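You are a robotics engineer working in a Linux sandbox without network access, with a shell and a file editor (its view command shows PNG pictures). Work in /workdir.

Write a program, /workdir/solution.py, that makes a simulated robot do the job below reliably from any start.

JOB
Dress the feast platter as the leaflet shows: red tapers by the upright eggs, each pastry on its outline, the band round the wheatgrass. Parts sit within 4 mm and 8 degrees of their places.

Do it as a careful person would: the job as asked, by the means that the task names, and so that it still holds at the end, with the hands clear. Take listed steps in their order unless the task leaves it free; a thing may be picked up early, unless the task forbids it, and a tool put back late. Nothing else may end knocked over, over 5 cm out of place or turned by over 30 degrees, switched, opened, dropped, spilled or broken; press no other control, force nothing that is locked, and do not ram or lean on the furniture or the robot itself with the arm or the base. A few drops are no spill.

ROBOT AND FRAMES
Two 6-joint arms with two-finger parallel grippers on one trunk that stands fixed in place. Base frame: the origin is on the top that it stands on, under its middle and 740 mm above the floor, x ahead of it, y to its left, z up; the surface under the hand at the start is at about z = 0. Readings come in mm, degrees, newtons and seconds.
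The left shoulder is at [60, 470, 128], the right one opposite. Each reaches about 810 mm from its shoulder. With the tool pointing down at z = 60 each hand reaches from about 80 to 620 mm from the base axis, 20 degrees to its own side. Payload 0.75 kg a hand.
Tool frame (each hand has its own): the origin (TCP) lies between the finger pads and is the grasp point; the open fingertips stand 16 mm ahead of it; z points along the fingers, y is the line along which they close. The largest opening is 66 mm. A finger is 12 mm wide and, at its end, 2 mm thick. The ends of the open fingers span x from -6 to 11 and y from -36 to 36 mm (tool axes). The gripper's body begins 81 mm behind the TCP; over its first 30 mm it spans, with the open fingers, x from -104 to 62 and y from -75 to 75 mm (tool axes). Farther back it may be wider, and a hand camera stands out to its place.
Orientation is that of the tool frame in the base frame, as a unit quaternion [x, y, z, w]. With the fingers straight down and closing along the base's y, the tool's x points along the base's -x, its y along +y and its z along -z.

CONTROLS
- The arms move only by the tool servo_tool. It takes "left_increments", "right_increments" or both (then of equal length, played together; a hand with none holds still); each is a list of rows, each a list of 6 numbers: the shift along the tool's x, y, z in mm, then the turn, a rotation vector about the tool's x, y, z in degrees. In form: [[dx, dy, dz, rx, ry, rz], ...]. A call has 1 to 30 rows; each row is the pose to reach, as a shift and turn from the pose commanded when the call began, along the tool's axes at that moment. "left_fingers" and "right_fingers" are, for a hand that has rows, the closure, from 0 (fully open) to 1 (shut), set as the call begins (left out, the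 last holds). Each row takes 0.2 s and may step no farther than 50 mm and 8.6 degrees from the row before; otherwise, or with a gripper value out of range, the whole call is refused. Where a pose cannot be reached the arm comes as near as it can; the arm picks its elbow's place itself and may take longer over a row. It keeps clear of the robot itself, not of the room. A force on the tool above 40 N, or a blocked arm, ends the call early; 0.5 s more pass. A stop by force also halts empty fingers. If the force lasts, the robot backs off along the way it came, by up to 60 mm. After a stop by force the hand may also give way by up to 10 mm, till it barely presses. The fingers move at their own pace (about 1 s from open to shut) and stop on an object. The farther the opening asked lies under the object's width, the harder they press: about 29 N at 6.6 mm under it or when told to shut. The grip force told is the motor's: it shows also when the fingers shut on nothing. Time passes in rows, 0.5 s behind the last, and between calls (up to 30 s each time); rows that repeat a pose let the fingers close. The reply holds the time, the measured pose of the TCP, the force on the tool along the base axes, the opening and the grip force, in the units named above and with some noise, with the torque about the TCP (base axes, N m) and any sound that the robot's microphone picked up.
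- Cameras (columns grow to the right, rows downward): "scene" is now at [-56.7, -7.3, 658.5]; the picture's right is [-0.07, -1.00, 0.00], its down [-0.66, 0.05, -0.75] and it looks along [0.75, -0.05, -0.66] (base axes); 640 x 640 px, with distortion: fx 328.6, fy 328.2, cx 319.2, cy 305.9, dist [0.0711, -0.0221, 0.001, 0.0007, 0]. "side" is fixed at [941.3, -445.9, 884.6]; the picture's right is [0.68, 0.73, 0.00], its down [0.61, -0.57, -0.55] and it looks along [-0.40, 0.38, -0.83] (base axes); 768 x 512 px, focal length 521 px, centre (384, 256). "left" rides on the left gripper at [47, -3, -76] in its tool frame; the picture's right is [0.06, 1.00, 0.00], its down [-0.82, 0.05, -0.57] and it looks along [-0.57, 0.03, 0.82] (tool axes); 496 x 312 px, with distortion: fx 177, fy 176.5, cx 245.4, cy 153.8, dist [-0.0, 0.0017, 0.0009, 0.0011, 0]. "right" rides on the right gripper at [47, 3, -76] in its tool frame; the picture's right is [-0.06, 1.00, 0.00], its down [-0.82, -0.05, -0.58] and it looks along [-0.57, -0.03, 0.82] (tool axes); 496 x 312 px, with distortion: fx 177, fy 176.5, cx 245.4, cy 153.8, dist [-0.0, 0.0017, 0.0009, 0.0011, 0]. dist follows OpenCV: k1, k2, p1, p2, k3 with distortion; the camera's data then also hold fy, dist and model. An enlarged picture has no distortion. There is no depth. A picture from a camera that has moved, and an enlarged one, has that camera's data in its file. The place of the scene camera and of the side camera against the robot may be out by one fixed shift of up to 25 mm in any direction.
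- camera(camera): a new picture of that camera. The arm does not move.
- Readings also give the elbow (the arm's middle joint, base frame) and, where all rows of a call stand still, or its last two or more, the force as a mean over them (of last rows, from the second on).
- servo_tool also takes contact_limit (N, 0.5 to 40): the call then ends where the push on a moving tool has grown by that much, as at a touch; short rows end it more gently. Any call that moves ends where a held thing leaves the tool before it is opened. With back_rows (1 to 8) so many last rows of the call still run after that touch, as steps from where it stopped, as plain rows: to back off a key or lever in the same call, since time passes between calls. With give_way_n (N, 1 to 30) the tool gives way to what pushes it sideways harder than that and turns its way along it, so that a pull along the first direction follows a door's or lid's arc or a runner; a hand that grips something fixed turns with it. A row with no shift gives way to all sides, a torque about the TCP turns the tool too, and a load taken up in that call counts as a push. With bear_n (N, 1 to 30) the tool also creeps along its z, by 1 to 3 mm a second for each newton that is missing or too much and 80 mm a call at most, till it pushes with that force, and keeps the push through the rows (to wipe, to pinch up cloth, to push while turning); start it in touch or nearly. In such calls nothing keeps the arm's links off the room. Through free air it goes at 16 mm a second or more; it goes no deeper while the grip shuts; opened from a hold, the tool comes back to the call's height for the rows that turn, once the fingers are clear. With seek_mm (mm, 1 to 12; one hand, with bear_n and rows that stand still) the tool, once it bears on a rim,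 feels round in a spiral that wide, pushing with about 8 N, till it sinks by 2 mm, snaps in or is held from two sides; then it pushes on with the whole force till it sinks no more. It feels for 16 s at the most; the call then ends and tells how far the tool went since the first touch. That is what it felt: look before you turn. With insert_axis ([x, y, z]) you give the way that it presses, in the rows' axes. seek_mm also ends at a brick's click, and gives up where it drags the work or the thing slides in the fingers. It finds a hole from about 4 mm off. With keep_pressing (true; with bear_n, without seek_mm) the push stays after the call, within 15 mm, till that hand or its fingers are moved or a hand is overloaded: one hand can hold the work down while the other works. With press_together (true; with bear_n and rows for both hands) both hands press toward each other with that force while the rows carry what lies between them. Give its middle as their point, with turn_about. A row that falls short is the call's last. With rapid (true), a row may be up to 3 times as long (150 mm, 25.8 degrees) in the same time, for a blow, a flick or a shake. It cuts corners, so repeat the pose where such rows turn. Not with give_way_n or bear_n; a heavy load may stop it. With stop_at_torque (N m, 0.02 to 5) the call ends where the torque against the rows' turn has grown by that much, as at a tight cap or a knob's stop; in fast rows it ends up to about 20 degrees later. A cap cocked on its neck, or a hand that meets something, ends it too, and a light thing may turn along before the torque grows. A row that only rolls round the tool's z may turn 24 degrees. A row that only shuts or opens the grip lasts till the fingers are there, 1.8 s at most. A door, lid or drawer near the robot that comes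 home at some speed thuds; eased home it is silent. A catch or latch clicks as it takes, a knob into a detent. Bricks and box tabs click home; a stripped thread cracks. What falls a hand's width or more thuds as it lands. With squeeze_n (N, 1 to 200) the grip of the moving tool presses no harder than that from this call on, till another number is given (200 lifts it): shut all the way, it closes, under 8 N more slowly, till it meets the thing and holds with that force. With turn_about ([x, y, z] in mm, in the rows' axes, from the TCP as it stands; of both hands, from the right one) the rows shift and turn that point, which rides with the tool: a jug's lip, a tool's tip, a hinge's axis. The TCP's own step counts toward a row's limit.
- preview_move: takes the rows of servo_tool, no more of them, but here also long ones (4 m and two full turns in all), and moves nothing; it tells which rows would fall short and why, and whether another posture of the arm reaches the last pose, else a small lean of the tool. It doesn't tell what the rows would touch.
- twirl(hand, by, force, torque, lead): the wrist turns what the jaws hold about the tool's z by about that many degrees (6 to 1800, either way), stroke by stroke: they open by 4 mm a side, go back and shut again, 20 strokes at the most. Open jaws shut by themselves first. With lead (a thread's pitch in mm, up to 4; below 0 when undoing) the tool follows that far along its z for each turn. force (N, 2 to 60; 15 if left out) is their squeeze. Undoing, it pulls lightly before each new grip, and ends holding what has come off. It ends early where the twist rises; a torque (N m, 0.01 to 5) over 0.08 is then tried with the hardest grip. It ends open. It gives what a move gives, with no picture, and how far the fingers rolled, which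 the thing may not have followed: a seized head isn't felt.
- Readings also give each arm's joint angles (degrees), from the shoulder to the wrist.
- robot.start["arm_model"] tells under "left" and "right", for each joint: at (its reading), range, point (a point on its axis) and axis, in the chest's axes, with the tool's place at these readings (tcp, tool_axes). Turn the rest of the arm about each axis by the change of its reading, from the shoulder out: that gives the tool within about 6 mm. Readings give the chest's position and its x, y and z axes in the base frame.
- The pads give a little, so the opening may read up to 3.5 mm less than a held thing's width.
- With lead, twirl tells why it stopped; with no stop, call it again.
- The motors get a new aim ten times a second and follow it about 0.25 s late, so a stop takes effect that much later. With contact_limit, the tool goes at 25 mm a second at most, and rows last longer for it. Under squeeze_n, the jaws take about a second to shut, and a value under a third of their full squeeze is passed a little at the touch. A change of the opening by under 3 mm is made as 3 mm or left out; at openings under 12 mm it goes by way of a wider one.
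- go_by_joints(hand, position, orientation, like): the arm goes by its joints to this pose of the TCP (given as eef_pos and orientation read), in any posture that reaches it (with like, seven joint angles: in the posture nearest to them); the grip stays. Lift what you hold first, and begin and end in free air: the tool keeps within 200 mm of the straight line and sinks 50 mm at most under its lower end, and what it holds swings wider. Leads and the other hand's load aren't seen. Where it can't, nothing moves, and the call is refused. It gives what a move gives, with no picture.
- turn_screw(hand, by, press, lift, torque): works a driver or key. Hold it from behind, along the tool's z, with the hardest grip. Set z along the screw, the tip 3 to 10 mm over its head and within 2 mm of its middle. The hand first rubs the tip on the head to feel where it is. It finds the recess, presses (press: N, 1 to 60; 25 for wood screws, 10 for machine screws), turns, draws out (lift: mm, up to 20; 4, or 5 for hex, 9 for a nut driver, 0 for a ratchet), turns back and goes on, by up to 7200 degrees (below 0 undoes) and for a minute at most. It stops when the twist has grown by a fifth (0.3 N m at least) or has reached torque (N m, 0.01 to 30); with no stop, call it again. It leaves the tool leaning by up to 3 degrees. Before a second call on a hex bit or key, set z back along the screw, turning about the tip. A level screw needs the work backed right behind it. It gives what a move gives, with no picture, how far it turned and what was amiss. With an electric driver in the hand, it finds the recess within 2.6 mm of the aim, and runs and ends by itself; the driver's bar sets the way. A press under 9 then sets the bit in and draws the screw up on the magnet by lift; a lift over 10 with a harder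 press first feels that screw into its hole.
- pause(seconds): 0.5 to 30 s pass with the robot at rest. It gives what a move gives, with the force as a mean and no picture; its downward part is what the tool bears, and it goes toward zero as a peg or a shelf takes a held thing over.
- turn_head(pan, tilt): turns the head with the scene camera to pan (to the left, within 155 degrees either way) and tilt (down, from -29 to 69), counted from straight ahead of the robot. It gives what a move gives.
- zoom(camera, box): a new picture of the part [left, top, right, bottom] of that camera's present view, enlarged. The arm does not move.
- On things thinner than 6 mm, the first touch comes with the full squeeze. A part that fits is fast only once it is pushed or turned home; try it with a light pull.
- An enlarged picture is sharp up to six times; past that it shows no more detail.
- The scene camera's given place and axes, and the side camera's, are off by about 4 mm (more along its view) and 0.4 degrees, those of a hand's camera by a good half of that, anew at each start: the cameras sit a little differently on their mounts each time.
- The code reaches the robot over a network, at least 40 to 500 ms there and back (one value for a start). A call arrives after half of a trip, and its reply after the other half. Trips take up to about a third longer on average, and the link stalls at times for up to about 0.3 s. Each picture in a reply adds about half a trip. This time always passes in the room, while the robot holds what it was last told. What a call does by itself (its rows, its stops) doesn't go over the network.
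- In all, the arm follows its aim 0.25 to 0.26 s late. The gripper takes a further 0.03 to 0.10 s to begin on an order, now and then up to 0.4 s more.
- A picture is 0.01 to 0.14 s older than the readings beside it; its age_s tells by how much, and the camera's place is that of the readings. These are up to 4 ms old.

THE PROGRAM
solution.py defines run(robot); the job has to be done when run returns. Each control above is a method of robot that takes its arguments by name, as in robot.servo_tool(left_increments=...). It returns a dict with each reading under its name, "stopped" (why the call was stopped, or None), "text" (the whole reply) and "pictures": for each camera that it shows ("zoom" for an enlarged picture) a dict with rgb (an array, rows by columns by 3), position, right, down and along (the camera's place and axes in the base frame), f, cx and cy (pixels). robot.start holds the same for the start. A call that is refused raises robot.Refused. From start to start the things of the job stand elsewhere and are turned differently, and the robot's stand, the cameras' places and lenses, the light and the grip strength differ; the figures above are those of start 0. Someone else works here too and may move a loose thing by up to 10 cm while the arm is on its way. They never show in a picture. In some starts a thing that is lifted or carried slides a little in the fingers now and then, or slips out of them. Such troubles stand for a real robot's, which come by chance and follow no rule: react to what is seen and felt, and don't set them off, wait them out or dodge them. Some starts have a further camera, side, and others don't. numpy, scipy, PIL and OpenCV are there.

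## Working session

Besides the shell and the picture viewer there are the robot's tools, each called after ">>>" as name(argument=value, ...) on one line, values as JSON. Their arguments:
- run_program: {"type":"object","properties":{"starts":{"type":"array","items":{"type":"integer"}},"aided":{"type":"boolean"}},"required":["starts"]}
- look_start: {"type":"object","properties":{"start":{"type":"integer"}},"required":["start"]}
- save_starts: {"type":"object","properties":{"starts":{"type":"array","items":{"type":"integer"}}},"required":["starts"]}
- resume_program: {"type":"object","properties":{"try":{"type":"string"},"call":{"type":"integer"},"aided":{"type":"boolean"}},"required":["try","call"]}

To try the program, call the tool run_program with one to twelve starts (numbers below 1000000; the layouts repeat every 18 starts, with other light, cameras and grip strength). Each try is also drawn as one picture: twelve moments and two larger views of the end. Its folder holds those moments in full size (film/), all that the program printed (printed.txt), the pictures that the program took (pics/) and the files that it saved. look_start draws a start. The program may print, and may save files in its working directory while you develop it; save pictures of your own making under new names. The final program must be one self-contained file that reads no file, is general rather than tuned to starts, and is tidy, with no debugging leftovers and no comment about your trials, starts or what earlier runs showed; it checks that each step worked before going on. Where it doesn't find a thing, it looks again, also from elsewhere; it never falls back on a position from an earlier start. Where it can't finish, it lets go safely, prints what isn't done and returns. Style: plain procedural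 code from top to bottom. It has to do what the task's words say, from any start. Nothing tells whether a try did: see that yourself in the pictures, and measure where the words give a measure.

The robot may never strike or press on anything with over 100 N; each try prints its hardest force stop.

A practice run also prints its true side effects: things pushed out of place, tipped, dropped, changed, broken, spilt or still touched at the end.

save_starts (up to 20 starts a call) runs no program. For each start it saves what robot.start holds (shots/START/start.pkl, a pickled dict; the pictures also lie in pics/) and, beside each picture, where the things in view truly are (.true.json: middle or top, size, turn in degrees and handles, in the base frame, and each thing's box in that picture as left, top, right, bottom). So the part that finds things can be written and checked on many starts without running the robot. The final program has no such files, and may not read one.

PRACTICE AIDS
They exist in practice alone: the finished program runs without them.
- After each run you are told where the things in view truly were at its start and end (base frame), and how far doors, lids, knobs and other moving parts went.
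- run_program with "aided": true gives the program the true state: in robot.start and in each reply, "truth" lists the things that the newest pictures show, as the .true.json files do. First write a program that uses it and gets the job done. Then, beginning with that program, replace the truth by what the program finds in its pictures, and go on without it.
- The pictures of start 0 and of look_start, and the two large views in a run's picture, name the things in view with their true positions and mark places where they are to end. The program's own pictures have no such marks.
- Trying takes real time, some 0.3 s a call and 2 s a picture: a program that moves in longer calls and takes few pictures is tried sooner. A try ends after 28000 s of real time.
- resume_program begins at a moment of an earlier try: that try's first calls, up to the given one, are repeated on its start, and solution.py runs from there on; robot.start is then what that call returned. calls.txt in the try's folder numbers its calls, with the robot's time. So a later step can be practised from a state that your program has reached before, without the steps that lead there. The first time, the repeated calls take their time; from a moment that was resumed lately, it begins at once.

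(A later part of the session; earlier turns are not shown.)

```bash
cd /workdir && cat src/p6_plan.py
```

```text
# ---------------------------------------------------------------- choosing grips

def grip(point, yaw=0.0, pitch=0.0, roll=0.0):
    """A tool pose in a thing's own frame, with the pads about the point."""
    return frame(point) @ turn("z", yaw) @ turn("x", roll) @ turn("y", 180 + pitch) @ frame(-PAD)


def low_grips(place, yaws, tips, roll=0, cost=0.0, opening=44):
    """Grips on a flat thing, with their costs, that keep the fingertips so high above its base."""
    grips = []
    for yaw, pitch, roll in itertools.product(yaws, range(-60, 61, 5), range(-roll, roll + 1, 5)):
        dip = np.abs([np.cos(np.radians(pitch)), *np.sin(np.radians([pitch, roll]))]) @ [4, 6, opening / 2]
        grips.append((grip((*place, tips + dip), yaw, pitch, roll), cost + (roll / 9) ** 2))
    return grips


def skewed_grips(skews, tips, roll):
    """Grips on a shekerbura that are not square to its straight side."""
    return [one for skew in skews
            for one in low_grips((2.8 - skew ** 2 / 310, skew * abs(skew) / 515), (skew - 90, skew + 90), tips, roll,
                                 2 + (skew / 22) ** 2, 44 + abs(skew) / 4)]


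def lifting(grips):
    """Those skewed grips that do not press the shekerbura down and out of the fingers."""
    return [(pose, cost) for pose, cost in grips if pose[0, 2] > -0.14]


def side_grips(point, yaws):
    """Grips on a pastry's sides from all round."""
    return [(grip(point, yaw, pitch, roll), (roll / 9) ** 2)
            for yaw, pitch, roll in itertools.product(yaws, range(-180, 180, 6), range(-20, 21, 10))]


def face_grips(radius, yaws):
    """Grips on a pastry's top and base, so far from its middle."""
    flips = frame(PAD) @ turn("z", [0, 180]) @ frame(-PAD)
    return [(turn("z", yaw) @ grip((0, -radius, 10.4), 0, pitch, 90 + roll) @ flip, (roll / 9) ** 2)
            for yaw, pitch, roll, flip in itertools.product(yaws, range(-60, 61, 15), (-10, 0, 10), flips)]


def handling(grips, symmetry, squeeze=3, rise=35, heights=(23, 9, 1.5)):
    """Grips with their costs, the turns that leave the thing looking the same, and the squeeze in newtons.

    The empty hand comes and goes at the rise over the grip. The heights over its place are those at which
    the thing is carried, lined up and let go; they are low, so that a slip does little harm.
    """
    return dict(grips=np.array([pose for pose, _ in grips]), costs=np.array([cost for _, cost in grips], float),
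                spins=turn("z", np.arange(0, 360, symmetry)), squeeze=squeeze, rise=rise, carry=heights[0],
                stops=heights[1:])


TAPER_HANDLING = handling([(grip((0, 0, z), 0, pitch), z / 60 - 0.7)
                           for z in (42, 56, 70) for pitch in range(-60, 61, 10)]
                          + [(grip((way * min(2.9, 1.2 + abs(pitch - 90) / 13), 0, z), 0, way * pitch), cost)
                             for z, cost in ((24, 3), (42, 1.4), (56, 1.8), (70, 3))
                             for pitch in range(45, 136, 15) for way in (-1, 1)], 15, 9, 58, (58, 22, 4))
HANDLING = {
    "pot": handling([(grip((0, 0, 24), 0, pitch), 0) for pitch in range(-100, 101, 5)], 15, 9, 88, (28, 12, 3.5)),
    "band": handling(low_grips((0, 0), [0], 3.8)[2:-2], 15, 3, 80, (80, 69, 2.5)),
    "red taper": TAPER_HANDLING,
    "yellow taper": TAPER_HANDLING,
    "egg": handling([(grip((0, 0, 25.5), 0, pitch, roll), abs(roll) / 40) for roll in (0, -25, 25, -50, 50)
                     for pitch in range(-160, 161, 20 if roll else 5)], 15, 7, 45, (27, 16, 3)),
    "pakhlava": handling(low_grips((0, 0), (-31, 31), 4.2, 20) + low_grips((0, 0), (-31, 31), 8.5, 10, 1)
                         + low_grips((0, 0), (-45, 45), 4.2, 15, 3), 180),
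    "shekerbura": handling(low_grips((2.8, 0), (-90, 90), 4, 20) + low_grips((2.8, 0), (-90, 90), 8.5, 0, 1)
                           + lifting(skewed_grips((-30, -15, 15, 30), 4, 10)), 360),
    "overturned pakhlava": handling(side_grips((0, 0, 10), (-31, 31)), 180, heights=(23, 2)),
    "overturned shekerbura": handling(side_grips((2.8, 0, 6.5), (-90, 90)), 360, heights=(23, 2)),
    "upended pakhlava": handling(face_grips(12, (-90, -59, -30, 0, 30, 59)), 180, heights=(23, 2)),
    "upended shekerbura": handling(face_grips(7, range(0, 360, 45)), 360, heights=(23, 2)),
}
# The ways that a pastry can be tipped and still fall on its base, gentlest first: towards which side, and how far.
TUMBLES = {"pakhlava": ([(0, 0)], [(-59, 43), (59, 43)], [(-31, 58), (31, 58)]),
           "shekerbura": ([(0, 0)], [(side, 43) for side in range(0, 360, 90)], [(-90, 64), (90, 64)])}
TWISTS = {"pakhlava": handling(low_grips((0, 0), (-59, -45, -31, 31, 45, 59), 4, 20, 0, 54)
                               + low_grips((0, 0), (-59, -45, -31, 31, 45, 59), 11, 5, 1, 54), 180),
          "shekerbura": handling(skewed_grips((-45, -30, 30, 45), 4, 15)
                                 + skewed_grips((-45, -30, 30, 45), 11, 5), 360)}


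def awkwardness(hand, kind, tools, floor):
    """A cost for each tool pose, from its lean and from how near the joints come to their limits."""
    lean = angle_between(tools[..., :3, 2], [0, 0, -1])
    half = KINDS[kind]["width"] / 2 + 6.5
    corners = np.vstack([box((-2, 9), (-half, half), [16]), *BODY[:3]])
    possible = lean < (76 if kind in FALLEN else 63)
    possible[possible] = (tools[possible][:, 2, :3] @ corners.T).min(1) + (tools[..., 2, 3] - floor)[possible] > 0.5
    q = np.array([joints_for(hand, shift(z=z) @ tools[possible]) for z in (0, HANDLING[kind]["rise"])])
    margin = joint_margin(hand, q).min(0)
    strain = (lean[possible] / 35) ** 2 + 1.5 * ramp(margin, 10, 0) ** 2 + ramp(q[0, :, 2], 55, 26) ** 2
    cost = np.full(lean.shape, np.inf)
    cost[possible] = np.where(margin > 0, strain, np.inf)
    return cost


def crowding(hand, kind, pose, tool_pose, balls, slack=0.0, tumbles=False):
    """A cost for how tight it is round the fingers and how much they hide, and the opening that suits best.

    The fingers never open so far that something else comes between them.
    """
    own = placed_balls(kind, pose) - [0, 0, 0, slack]
    others = near(balls, apply(tool_pose, [PAD, [0, 0, -140]]), 135)
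    swept = np.vstack([close - [0, 0, z, 0] for close in [others] + [own] * (not tumbles) for z in (0, 9, 20, 35)])
    cost, best = np.inf, 66.0
    for opening in np.unique(np.minimum(KINDS[kind]["width"] + np.array([8, 13, 19, 30]), 66)):
        room, height = hand_room(tool_pose, opening, swept)
        if room > 0.5 and height + 2 * slack > 0.5:
            tightness = 5 * ramp(room, 6, 0.5) ** 2 + 4 * ramp(height + slack, 4, 0.5) ** 2
            cost, best = min((cost, best), (tightness, opening))
        elif hand_room(tool_pose, opening, others)[0] < 0:
            break
    if arm_room(hand, joints_for(hand, tool_pose), balls) < 3:
        return np.inf, best
    covered = behind(WORLD["scene"][:3, 3], own[:, :3], gripper_bodies(tool_pose, KINDS[kind]["width"]))
    return cost + (3 if kind == "pot" else 0.8) * covered.mean() ** 2, best


def best_grip(hand, kind, poses, balls, way):
    """The cost, pose and opening of the best of these grips on a thing that goes through these poses."""
    holds = way["spins"] @ way["grips"][:, None]
    cost = np.max([awkwardness(hand, kind, pose @ holds, ground(pose[:3, 3], -20)) for pose in poses], 0)
    cost, holds, best = (cost + way["costs"][:, None]).ravel(), holds.reshape(-1, 4, 4), (np.inf, None, None)
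    for k in np.argsort(cost)[:80]:
        if cost[k] + 0.3 < best[0]:
            penalties, openings = zip(*[crowding(hand, kind, pose, pose @ holds[k], balls) for pose in poses])
            best = min(best, (cost[k] + max(penalties), holds[k], openings[0]), key=lambda one: one[0])
    return best


def ease(hand, kind, pose, balls):
    return best_grip(hand, kind, [pose], balls, HANDLING[kind])[0]


def free_spots(hand, kind, balls):
    """Resting poses on clear flat ground in easy reach, where a thing can be put down and taken anew."""
    x, y = np.meshgrid(np.arange(255, WORLD["edge"] - 100, 15), SIDE[hand] * np.arange(-505, -170, 15))
    spots = np.c_[x.ravel(), y.ravel(), np.zeros(x.size)]
    under = ground(spots[:, None] + circle(KINDS[kind]["radius"] + 8, 0, 16))
    spots = spots[(np.ptp(under, axis=1) == 0) & (under[:, 0] != FLOOR)]
    room = np.array([np.min(norm(balls[:, :2] - spot[:2], axis=1) - balls[:, 3]) for spot in spots])
    room -= KINDS[kind]["radius"]
    poses = []
    for distance in (400, 520):
        score = np.minimum(room, 45) - 0.2 * np.abs(norm((spots - SHOULDER[hand])[:, :2], axis=1) - distance)
        score -= 10 * (spots[:, 0] < 380) + 99 * (room <= 0)
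        if room[np.argmax(score)] > 0:
            poses += [resting(kind, frame(spots[np.argmax(score)] - middle_of(kind, way) * [1, 1, 0]) @ way)
                      for way in attitudes(kind, kind != "band")]
    return poses


def tumbling_poses(thing, spots):
    """Lists of poses over the spots in which to let a fallen pastry go; in the last it is tipped as it is now."""
    kind, attitude = thing["kind"], frame(rotation=thing["pose"][:3, :3])
    choices = [[turn("z", side) @ turn("y", tilt) @ turn("z", -side) for side, tilt in tumbles]
               for tumbles in TUMBLES[sort_of(kind)]] + [[attitude]]
    for k, ways in enumerate(choices):
        poses = [spot @ frame(-middle_of(kind, way)) @ way for spot in spots for way in ways]
        yield [shift(z=gap - height_over_ground(kind, pose)) @ pose for pose in poses for gap in (0, 8)[:1 + (k > 1)]]


def whim(shape):
    """Random costs that grow while nothing works, so that other ways get tried."""
    return np.random.default_rng(int(10 * WORLD["doubt"])).random(shape) * max(0, WORLD["doubt"] - 1)


def plan_move(hand, thing, goals):
    """The first move of the easiest way to one of the goals, by way of up to two free spots.

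    Gives the tool's pose and opening for taking the thing, unless it is held, and for putting it down.
    """
    kind, held, balls = thing["kind"], ARM[hand]["held"] is thing, obstacles(thing)
    grips, extra = HANDLING[kind]["grips"], HANDLING[kind]["costs"]
    if held:
        grips, extra = np.concatenate([grips, [inv(thing["in_hand"])]]), np.r_[extra, 0]
    poses = [thing["pose"], *goals, *free_spots(hand, kind, balls)]
    holds = HANDLING[kind]["spins"] @ grips[:, None]
    slack = 1.5 * held * (np.arange(len(grips)) == len(grips) - 1)
    cost = np.array([awkwardness(hand, kind, pose @ holds, ground(pose[:3, 3], -20) - 2 * slack[:, None])
                     for pose in poses])
    for k in range(1 + held * len(goals)):
        cost[k] += np.abs(joints_for(hand, poses[k] @ holds) - ARM[hand]["q"]).max(-1) / 200
    cost += whim(cost.shape[:2] + (1,))
    openings = {}
    if held:
        cost[0] = np.inf
        cost[0, -1, 0], openings[0, len(grips) - 1, 0] = 0, None
    arrived = np.where([0 < k <= len(goals) for k in range(len(poses))], 0, np.inf)
    least, detour = cost.min(2), 5 if held else 3
    for _ in range(1500):
        to_go = [arrived]
        for _ in range(2):
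            onward = np.min(least + to_go[-1][:, None], 0) + extra
            to_go.append(np.r_[np.inf, np.minimum(arrived, np.min(least + onward, 1) + detour)[1:]])
        chain, state = [], 0
        while arrived[state] > 0:
            total = least[state] + extra + least + to_go.pop()[:, None]
            after, g = np.unravel_index(np.argmin(total), total.shape)
            if total[after, g] == np.inf:
                return None
            chain += [(s, g, np.argmin(cost[s, g])) for s in (state, after)]
            state = after
        unchecked = [step for step in chain if step not in openings]
        if not unchecked:
            start, end = (poses[s] @ holds[g, m] for s, g, m in chain[:2])
            return dict(take=start, opening=openings[chain[0]], put=end, release=openings[chain[1]],
                        goal=poses[chain[1][0]])
        for s, g, m in unchecked:
            penalty, openings[s, g, m] = crowding(hand, kind, poses[s], poses[s] @ holds[g, m], balls, slack[g],
                                                  kind in FALLEN and 0 < s <= len(goals))
            cost[s, g, m] += penalty
            least[s, g] = cost[s, g].min()
    return None


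def jammed(kind, pose, balls):
    """How many mm a thing at this pose reaches into the side of a board or into another thing."""
    points = apply(pose, KINDS[kind]["body"])
    in_board = sum(np.any(points[:, 2] < ground(points, -inward) - 3) for inward in range(20))
    return max(in_board, sunk_in(kind, pose, balls).max())


def plan_twist(hand, thing):
    """A way to turn a pastry that cannot be lifted as it lies, if there is one; it turns less than the hand does."""
    kind, pose, balls = thing["kind"], thing["pose"], obstacles(thing)
    way, best = TWISTS.get(sort_of(kind)), (np.inf, None)
    if way is None:
        return None
    level = frame(middle_of(kind, pose)) @ turn("z", heading(pose[:3, 0])) @ frame(-KINDS[kind]["middle"])
    way = dict(way, grips=inv(pose) @ level @ way["grips"], costs=way["costs"] + whim(len(way["costs"])))
    for angle, ahead in itertools.product((-55, 55, -35, 35), (-12, 0)):
        poses = [shift(ahead * share) @ spun(kind, pose, [angle * share])[0] for share in (0, 0.65, 1)]
        jam = max(jammed(kind, one, balls) for one in poses) - jammed(kind, pose, balls)
        if jam > 16:
            continue
        cost, hold, opening = best_grip(hand, kind, poses, balls, way)
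        after = shift(*poses[1][:2, 3], float(ground(poses[1][:3, 3]))) @ turn("z", heading(poses[1][:3, 0]))
        cost += jam / 2 + min(ease(hand, kind, after, balls), 12) - abs(angle) / 30
        if cost < best[0]:
            best = (cost, dict(take=pose @ hold, path=[one @ hold for one in poses], opening=opening))
    return best[1]


# ---------------------------------------------------------------- the leaflet's design

STEPS = (("pot",), ("band",), ("red taper", "yellow taper"), ("egg",), ("pakhlava",), ("shekerbura",))
PATIENCE = 8
SLOTS = {kind: [turn("z", angle) @ shift(radius, 0, height) for angle in angles] for kind, radius, height, angles in (
    ("pot", 0, 0, [0]), ("band", 0, SEATS["band", "pot"][0], [0]), ("red taper", 65, 0, range(60, 360, 120)),
    ("yellow taper", 65, 0, range(0, 360, 120)), ("egg", 122, SEATS["egg", "ring"][0], range(60, 360, 120)),
    ("pakhlava", 122, 0, range(30, 360, 60)), ("shekerbura", 122, 0, range(0, 360, 120)))}


def twin(kind, goal, pose):
    """Of the poses that look the same as the goal, the one nearest to the pose."""
    between = (inv(goal) @ pose)[:2, :2]
    yaw = np.degrees(np.arctan2(between[1, 0] - between[0, 1], between[0, 0] + between[1, 1]))
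    return goal @ turn("z", yaw - (wrap(yaw, 360 / len(HANDLING[kind]["spins"])) if kind in PASTRIES else 0))


def misplacement(kind, pose, goal):
    """How many mm and degrees a thing is from the goal."""
    goal = twin(kind, goal, pose)
    return norm(middle_of(kind, pose) - middle_of(kind, goal)), norm(to_row(inv(goal) @ pose)[3:])


def fills(thing, slot):
    """Whether the thing is in the slot; a pastry is judged more strictly until it has once been seen to be."""
    distance, angle = misplacement(thing["kind"], thing["pose"], WORLD["platter"] @ slot)
    return distance < (4 if thing["kind"] not in PASTRIES else 3.3 if thing.get("seated") else 2.7) and angle < 6


def in_place(thing):
    return any(fills(thing, slot) for slot in SLOTS.get(thing["kind"], ()))


def open_slots(kinds):
    return [(kind, slot) for kind in kinds for slot in SLOTS.get(kind, ())
            if not any(thing["kind"] == kind and fills(thing, slot) for thing in WORLD["things"])]


def next_step():
    """The kinds of the first step that is neither done nor given up."""
    return next((kinds for kinds in STEPS if open_slots(kinds) and kinds not in WORLD["abandoned"]), ())
```

```bash
cd /workdir && cat src/p7_act.py
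```

```text
# ---------------------------------------------------------------- taking and putting down

def holding(hand):
    return ARM[hand]["gap"] > KINDS[ARM[hand]["held"]["kind"]]["width"] - 8


def glide(robot, goals, pace=10, free=True):
    """Move one or both hands in a straight line."""
    stopped = drive(robot, {hand: line(hand, tool(hand), goal, pace) for hand, goal in goals.items()}, free)
    if stopped:
        raise Trouble(f"a move was stopped: {stopped}")


def forms_of(thing):
    """The kinds as which a thing may be taken."""
    sort = sort_of(thing["kind"])
    if sort not in PASTRIES or not thing.get("perched") or any(ARM[hand]["held"] is thing for hand in HANDS):
        return [thing["kind"]]
    return [kind for kind in PASTRIES if sort_of(kind) == sort and (kind in FALLEN or thing["pose"][2, 2] > UPRIGHT)]


def planned(hand, thing, slots):
    """The next move with the thing: towards one of the slots or, with none given, to a free spot."""
    forms, held = forms_of(thing), ARM[hand]["held"] is thing
    spots = free_spots(hand, forms[0], obstacles(thing))
    ways = [(kind, [WORLD["platter"] @ slot for slot in slots] or spots) for kind in forms if kind in LOOSE]
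    if forms[-1] in FALLEN:
        ways += [(kind, goals) for goals in tumbling_poses(thing, spots) for kind in forms if kind in FALLEN]
    if held:
        ways.append((thing["kind"], [shift(z=5) @ spot for spot in spots]))
    for kind, goals in ways:
        thing["kind"] = kind
        move = plan_move(hand, thing, goals)
        if move:
            return move
    thing["kind"] = forms[0]
    move = not held and plan_twist(hand, thing)
    if not move:
        raise Trouble(f"no way was found to move the {thing['kind']}")
    return move


def check_held(robot, hand, measure=True):
    """Whether the thing is held as it was; trouble where it is gone."""
    thing = ARM[hand]["held"]
    thing["pose"] = tool(hand) @ thing["in_hand"]
    if not holding(hand):
        raise Trouble(f"the {thing['kind']} is not in the hand")
    return thing["kind"] in FALLEN or not has_slid(robot, hand, measure)


def descend(robot, hand, pose, rise):
    """Bring the empty hand down to the pose from that far above it."""
    for height, tolerance in ((max(22, rise - 55), 1.5), (0, 1.0)):
        glide(robot, {hand: shift(z=height) @ pose})
        if norm(settle(robot, hand, shift(z=height) @ pose, PAD, tolerance, 1.3 * tolerance)) > 4.5:
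            raise Trouble(f"the {hand} hand did not get to its place")


def twist(robot, hand, thing, move):
    """Turn a pastry without lifting it; the next look tells how it lies then."""
    descend(robot, hand, move["take"], 35)
    forget(thing)
    fingers(robot, {hand: 0}, 3, rows=8)
    steps = zip(move["path"], move["path"][1:])
    drive(robot, {hand: [q for start, end in steps for q in line(hand, start, end, 4, 4)]}, free=False)
    fingers(robot, {hand: move["opening"]}, rows=7)
    glide(robot, {hand: within_reach(hand, shift(z=35) @ tool(hand))}, free=False)
    anchor(robot, hand)


def take(robot, hand, thing, move):
    """Grip the thing from above it and lift it."""
    kind, way = thing["kind"], HANDLING[thing["kind"]]
    descend(robot, hand, move["take"], way["rise"])
    fingers(robot, {hand: 0}, way["squeeze"], rows=8)
    off_centre = apply(inv(tool(hand)) @ move["take"], PAD)[1]
    thing["in_hand"] = shift(y=-off_centre) @ inv(tool(hand)) @ thing["pose"]
    ARM[hand]["held"], WORLD["slipped"] = thing, False
    if not holding(hand):
        raise Trouble(f"the fingers missed the {kind}")
    glide(robot, {hand: shift(z=way["carry"]) @ move["take"]}, 8)
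    check_held(robot, hand)


def lower(robot, hand, goal, height, expected):
    """Bring the held thing to a height over the goal; returns whether it got there unmoved in the fingers."""
    thing = ARM[hand]["held"]
    sideways, tries = (1.3, 6) if height > 5 else (2.0, 3)
    target = shift(z=height) @ twin(thing["kind"], goal, thing["pose"]) @ inv(thing["in_hand"])
    change = to_row(inv(shift(z=height) @ expected) @ target)
    if norm(change[:3]) > 9 or norm(change[3:]) > 9 or joint_margin(hand, joints_for(hand, target)) < -4:
        return False
    glide(robot, {hand: target}, 7)
    off = settle(robot, hand, target, thing["in_hand"][:3, 3], 0.6 * sideways, 1.6, tries)
    return check_held(robot, hand, False) and norm(off[:2]) < sideways and -3 < off[2] < (4.5 if height < 5 else 3)


def put(robot, hand, slots):
    """Put the held thing in one of the slots, or on a free spot from where it can be taken better."""
    thing = ARM[hand]["held"]
    way = HANDLING[thing["kind"]]
    for _ in range(4):
        move, before = planned(hand, thing, slots), WORLD["platter"]
        travel(robot, hand, shift(z=way["carry"]) @ move["put"])
        find_platter(robot)
        goal = WORLD["platter"] @ inv(before) @ move["goal"] if on_platter(move["goal"]) else move["goal"]
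        check_held(robot, hand)
        if all(lower(robot, hand, goal, height, move["put"]) for height in way["stops"]):
            break
    else:
        raise Trouble(f"the {thing['kind']} could not be lined up")
    fingers(robot, {hand: max(move["release"], ARM[hand]["gap"] + 6)})
    thing["pose"], thing["perched"], ARM[hand]["held"] = resting(thing["kind"], thing["pose"]), False, None
    if thing["kind"] in FALLEN:
        forget(thing)
        glide(robot, {hand: within_reach(hand, tool(hand) @ shift(z=-35))}, 5)
    glide(robot, {hand: within_reach(hand, shift(z=way["rise"]) @ tool(hand))})


# ---------------------------------------------------------------- turning the platter

RIM_OPENING, RIM_BACK = 16, shift(z=-28)
RIM_WAYS = list(itertools.product(range(0, 360, 8), (0, 7, 14), (-90, 90)))
RIM_GRIPS = np.array([turn("z", angle) @ shift(165.3, 0, 8) @ turn("y", lean) @ grip((0, 0, 0), yaw)
                      for angle, lean, yaw in RIM_WAYS])


def rim_holds(hand, poses):
    """Where this hand can pinch the rim and follow it through the platter's poses: cost, bearing and grip."""
    things = [thing for thing in scenery() if thing["kind"] != "platter"]
    scenes = [np.vstack([placed_balls(thing["kind"], pose @ inv(poses[0]) @ thing["pose"] if on_platter(thing["pose"])
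                                      else thing["pose"]) for thing in things]) for pose in poses]
    tools = poses[:, None] @ RIM_GRIPS
    q = joints_for(hand, tools)
    margin = np.minimum(joint_margin(hand, q), joint_margin(hand, joints_for(hand, tools @ RIM_BACK)))
    holds, whims = [], whim(len(RIM_GRIPS)) / 2
    for k in np.nonzero((margin.min(0) > 1) & (np.abs(np.diff(q, axis=0)).max((0, 2)) < 40))[0]:
        room, height = np.min([hand_room(pose, RIM_OPENING, balls) for pose, balls in zip(tools[:, k], scenes)], 0)
        if room > 4 and height > 2 and min(arm_room(hand, *step) for step in zip(q[:, k], scenes)) > 8:
            cost = ramp(room, 12, 4) + ramp(margin[:, k].min(), 10, 0) + RIM_WAYS[k][1] / 20 + whims[k]
            holds.append((cost, RIM_WAYS[k][0], RIM_GRIPS[k]))
    return holds


def turned(angle, shares):
    """The platter's poses as it is turned and, where the way is free, eased back towards its own spot."""
    way = WORLD["home"][:3, 3] - WORLD["platter"][:3, 3]
    way *= min(1, 30 / max(norm(way), 1))
    for thing in WORLD["things"]:
        balls = placed_balls(thing["kind"], thing["pose"])
        if not on_platter(thing["pose"]) and np.min(
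                norm((balls[:, :3] - WORLD["platter"][:3, 3] - way)[:, :2], axis=1) - balls[:, 3]) < 172:
            way *= 0
    return frame(np.outer(shares, way)) @ WORLD["platter"] @ turn("z", angle * shares)


def plan_stroke(angle):
    """The first of as few equal strokes as will turn the platter by the angle, and each hand's grip for it."""
    for count in range(1 + int(abs(angle) // 95), 12):
        poses = turned(angle / count, np.linspace(0, 1, 9))
        pairs = [(left[0] + right[0] + ramp((right[1] - left[1]) % 360, 140, 95), left[2], right[2])
                 for left, right in itertools.product(*[rim_holds(hand, poses) for hand in HANDS])
                 if 95 < (right[1] - left[1]) % 360 < 220]
        if pairs:
            return angle / count, dict(zip(HANDS, min(pairs, key=lambda pair: pair[0])[1:]))
    raise Trouble("the platter's rim cannot be held")


def stroke(robot, angle, grips):
    """Pinch the rim with both hands, turn the platter about its middle and let go."""
    before = WORLD["platter"]
    for hand in HANDS if angle > 0 else HANDS[::-1]:
        travel(robot, hand, before @ grips[hand] @ RIM_BACK, RIM_OPENING)
    find_platter(robot)
    start = WORLD["platter"]
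    if norm(to_row(inv(before) @ start)) > 4:
        return 0.0
    glide(robot, {hand: start @ grips[hand] for hand in HANDS}, 7)
    if max(norm(settle(robot, hand, start @ grips[hand], PAD, 1.2, 1.5)) for hand in HANDS) > 5:
        raise Trouble("a hand did not get to the platter's rim")
    fingers(robot, dict.fromkeys(HANDS, 0), 15)
    if not all(3 < ARM[hand]["gap"] < 11 for hand in HANDS):
        raise Trouble("a hand missed the platter's rim")
    shares = np.linspace(0, 1, 5 + int(abs(angle) / 3))[1:]
    poses = turned(angle, shares - 0.12 * np.sin(2 * np.pi * shares))
    stopped = drive(robot, {hand: list(joints_for(hand, poses @ grips[hand])) for hand in HANDS}, free=False)
    now, then = (np.array([apply(hold(hand), PAD) for hand in HANDS]) for hold in (tool, grips.get))
    pose = turn("z", heading(now[1] - now[0]) - heading(then[1] - then[0]))
    move_platter(shift(*(now.mean(0) - apply(pose, then.mean(0)))[:2], FLOOR) @ pose)
    fingers(robot, dict.fromkeys(HANDS, RIM_OPENING))
    glide(robot, {hand: tool(hand) @ RIM_BACK for hand in HANDS}, free=not stopped)
    for hand in HANDS if stopped else ():
        anchor(robot, hand)
    find_platter(robot)
    gained = wrap(heading(WORLD["platter"][:3, 0]) - heading(start[:3, 0]))
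    if stopped and gained / angle < 0.3:
        raise Trouble(f"turning the platter was stopped: {stopped}")
    return gained


def turn_platter(robot, angle):
    for _ in range(7):
        if abs(angle) < 6:
            return
        angle -= stroke(robot, *plan_stroke(angle))
    raise Trouble("the platter did not turn")


# ---------------------------------------------------------------- the job

EASY = 2.6


def slot_costs(hand, slots, angle):
    """How awkward each slot would be with the platter turned by the angle; those on the hand's side are handier."""
    now = WORLD["platter"]
    move_platter(now @ turn("z", angle))
    balls = obstacles(*[thing for thing in WORLD["things"] if on_platter(thing["pose"]) and not in_place(thing)])
    costs = np.array([ease(hand, kind, WORLD["platter"] @ slot, balls)
                      + EASY * ramp(SIDE[hand] * WORLD["platter"][1, :3] @ slot[:3, 3] + norm(slot[:2, 3]), 75, 105)
                      for kind, slot in slots])
    move_platter(now)
    return costs


def best_turn(hand, slots):
    """The turn that brings the most slots within easy reach for the fewest strokes."""
    def gain(angle):
        costs = slot_costs(hand, slots, angle)
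        handy = costs[costs < EASY]
        return np.sum(EASY + 2 - handy) / (1 + abs(angle) / 120) - min(costs.min(), 99) / 100
    return max((angle for angle in range(-170, 181, 10) if abs(angle) > 15), key=gain)


def clear_platter(robot, thing):
    """Take a thing that lies astray on the platter to its place or off the platter, turning it within reach."""
    kind, hand = thing["kind"], KINDS[thing["kind"]]["hand"]
    lying = [(form, inv(WORLD["platter"]) @ thing["pose"]) for form in forms_of(thing)]
    if not bring_round(robot, hand, lying, 3):
        slots = open_slots([kind] if kind in next_step() else [])
        handy = [slot for (_, slot), cost in zip(slots, slot_costs(hand, slots, 0)) if cost < EASY]
        transfer(robot, hand, thing, handy)


def bring_round(robot, hand, slots, allowance=0):
    """Turn the platter if none of the slots is handy and one can be made so; returns whether it was turned."""
    now = slot_costs(hand, slots, 0).min()
    angle = best_turn(hand, slots) if now > EASY + allowance else 0
    if angle and slot_costs(hand, slots, angle).min() < now - 0.5:
        turn_platter(robot, angle)
        return True
    return False


def transfer(robot, hand, thing, slots):
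    """Look at the thing from close by and, unless it proves to be in place, make the next move with it."""
    above = shift(z=HANDLING[thing["kind"]]["rise"])
    move = planned(hand, thing, slots)
    travel(robot, hand, above @ move["take"], move["opening"])
    inspect(robot, hand, thing)
    if in_place(thing):
        return
    move, thing["seated"] = planned(hand, thing, slots), False
    travel(robot, hand, above @ move["take"], move["opening"])
    if "put" in move:
        take(robot, hand, thing, move)
        put(robot, hand, slots)
    else:
        twist(robot, hand, thing, move)


def choices_of(kinds):
    """The things that could fill an open slot, each with either hand, easiest first."""
    things = [thing for thing in WORLD["things"] if sort_of(thing["kind"]) in kinds and not in_place(thing)]
    choices = [(min(ease(hand, thing["kind"], thing["pose"], obstacles(thing)), 12) + 3 * thing.get("tries", 0)
                + 20 * (hand != KINDS[kinds[0]]["hand"]) + 30 * (thing["pose"][1, 3] * SIDE[hand] > 120)
                + 4 * (thing["kind"] in FALLEN) + norm((thing["pose"] - WORLD["platter"])[:2, 3]) / 80, hand, thing)
               for thing in things if open_slots([sort_of(thing["kind"])]) for hand in HANDS]
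    return [choice[1:] for choice in sorted(choices, key=lambda choice: choice[0])]


def advance(robot, kinds):
    """Put one more thing of these kinds in its place, or turn the platter so that one can be."""
    astray = [thing for thing in WORLD["things"] if on_platter(thing["pose"]) and not in_place(thing)]
    if astray and WORLD["doubt"] < 4:
        clear_platter(robot, astray[0])
        return
    wanted = open_slots(kinds)[0][0]
    if not choices_of(kinds) and WORLD["doubt"] > 1.5:
        WORLD["mirages"] = [mirage for mirage in WORLD["mirages"] if sort_of(mirage[0]) != wanted]
        look_around(robot, wanted, WORLD["boards"][HANDS.index(KINDS[wanted]["hand"])][:3, 3], 8)
    choices = choices_of(kinds)
    if not choices:
        raise Trouble(f"the {wanted} was not found")
    hand, thing = choices[0]
    tries = thing.get("tries", 0)
    things = [other for its_hand, other in choices if its_hand == hand and other.get("tries", 0) <= tries]
    slots = [] if thing["kind"] in FALLEN else open_slots({other["kind"] for other in things})
    if slots:
        if bring_round(robot, hand, slots):
            return
        costs = slot_costs(hand, slots, 0)
        kind = slots[np.argmin(costs)][0]
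        thing = next(other for other in things if other["kind"] == kind)
        slots = [slot for (its, slot), cost in zip(slots, costs) if its == kind and cost <= max(EASY, costs.min())]
    thing["tries"] = thing.get("tries", 0) + 1
    if thing["tries"] > 3:
        distrust(thing)
    transfer(robot, hand, thing, slots)
    thing["tries"] = 0


def park(robot):
    for hand in HANDS:
        if norm(tool(hand)[:3, 3] - PARK[hand][:3, 3]) > 40:
            travel(robot, hand, PARK[hand])


def attempt(robot, action, *arguments):
    """Do something that may fail; returns whether it worked."""
    try:
        action(robot, *arguments)
        return True
    except (Trouble, robot.Refused) as trouble:
        print(f"Trouble: {trouble}")
        return False


def drop_low(robot, hand):
    """Let the held thing go from as low as it can be brought just here."""
    thing = ARM[hand]["held"]
    load, balls, pose = placed_balls(thing["kind"], thing["in_hand"]), obstacles(), tool(hand)
    while room_at(hand, joints_for(hand, shift(z=-2) @ pose), ARM[hand]["gap"], balls, load) > 1 and pose[2, 3] > 0:
        pose = shift(z=-2) @ pose
    glide(robot, {hand: pose})


def withdraw(robot, hand):
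    """Open the hand, take it straight up from whatever may lie under it, and park it."""
    if norm(tool(hand)[:3, 3] - PARK[hand][:3, 3]) > 40:
        fingers(robot, {hand: min(66, ARM[hand]["gap"] + 10)})
        for height in (140, 230):
            glide(robot, {hand: lifted(hand, tool(hand), height)})
            if travel(robot, hand, PARK[hand], must=height > 140):
                break
    anchor(robot, hand)


def let_go(robot):
    """After trouble: set down what is held, open the hands and take them away."""
    for hand in HANDS:
        thing = ARM[hand]["held"]
        if thing is not None and not WORLD["slipped"]:
            fingers(robot, {hand: 0})
            if holding(hand):
                attempt(robot, put, hand, [])
        if ARM[hand]["held"] is not None:
            if holding(hand):
                attempt(robot, drop_low, hand)
            thing["pose"], ARM[hand]["held"], WORLD["dropped"] = tool(hand) @ thing["in_hand"], None, True
            forget(thing)
        attempt(robot, withdraw, hand)


def prepare(robot):
    park(robot)
    for hand in HANDS:
        anchor(robot, hand)
    if "home" not in WORLD:
        level_world(robot)
        WORLD["home"] = WORLD["platter"]
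    find_furniture(robot)
    for hand in HANDS:
        survey(robot, True)
        calibrate(robot, hand)


def off_home():
    return wrap(heading(WORLD["home"][:3, 0]) - heading(WORLD["platter"][:3, 0]))


def work(robot):
    """Look how things stand and do what comes next."""
    park(robot)
    if WORLD["doubt"] > 0:
        attempt(robot, find_furniture)
    if WORLD.pop("dropped", False):
        find_platter(robot)
        hunt(robot, *WORLD["lost"][-1])
    survey(robot, WORLD["doubt"] >= 1)
    while WORLD["lost"]:
        look_around(robot, *WORLD["lost"].pop(), 3)
    WORLD["step"] = next_step()
    if WORLD["step"]:
        advance(robot, WORLD["step"])
    elif abs(off_home()) > 6:
        turn_platter(robot, off_home())
    else:
        WORLD["finished"] = True


def run(robot):
    take_stock(robot)
    if not any(attempt(robot, prepare) for _ in range(3)):
        let_go(robot)
        print("Not done: nothing was put on the platter.")
        return
    fewest = len(open_slots(LOOSE))
    for _ in range(90):
        worked = attempt(robot, work)
        if not worked:
            let_go(robot)
        WORLD["doubt"] = 0 if len(open_slots(LOOSE)) < fewest else WORLD["doubt"] + (0.3 if worked else 1)
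        fewest = min(fewest, len(open_slots(LOOSE)))
        if WORLD["finished"] or (WORLD["doubt"] > PATIENCE and not WORLD["step"]):
            break
        if WORLD["doubt"] > PATIENCE:
            WORLD.update(abandoned=WORLD["abandoned"] + [WORLD["step"]], doubt=0)
    attempt(robot, park)
    undone = [f"{len(open_slots([kind]))} x {kind} not in place" for kind in LOOSE if open_slots([kind])]
    undone += ["the platter is not turned back"] * int(abs(off_home()) > 10)
    print("Not done: " + "; ".join(undone) + "." if undone else "The platter is dressed.")
```

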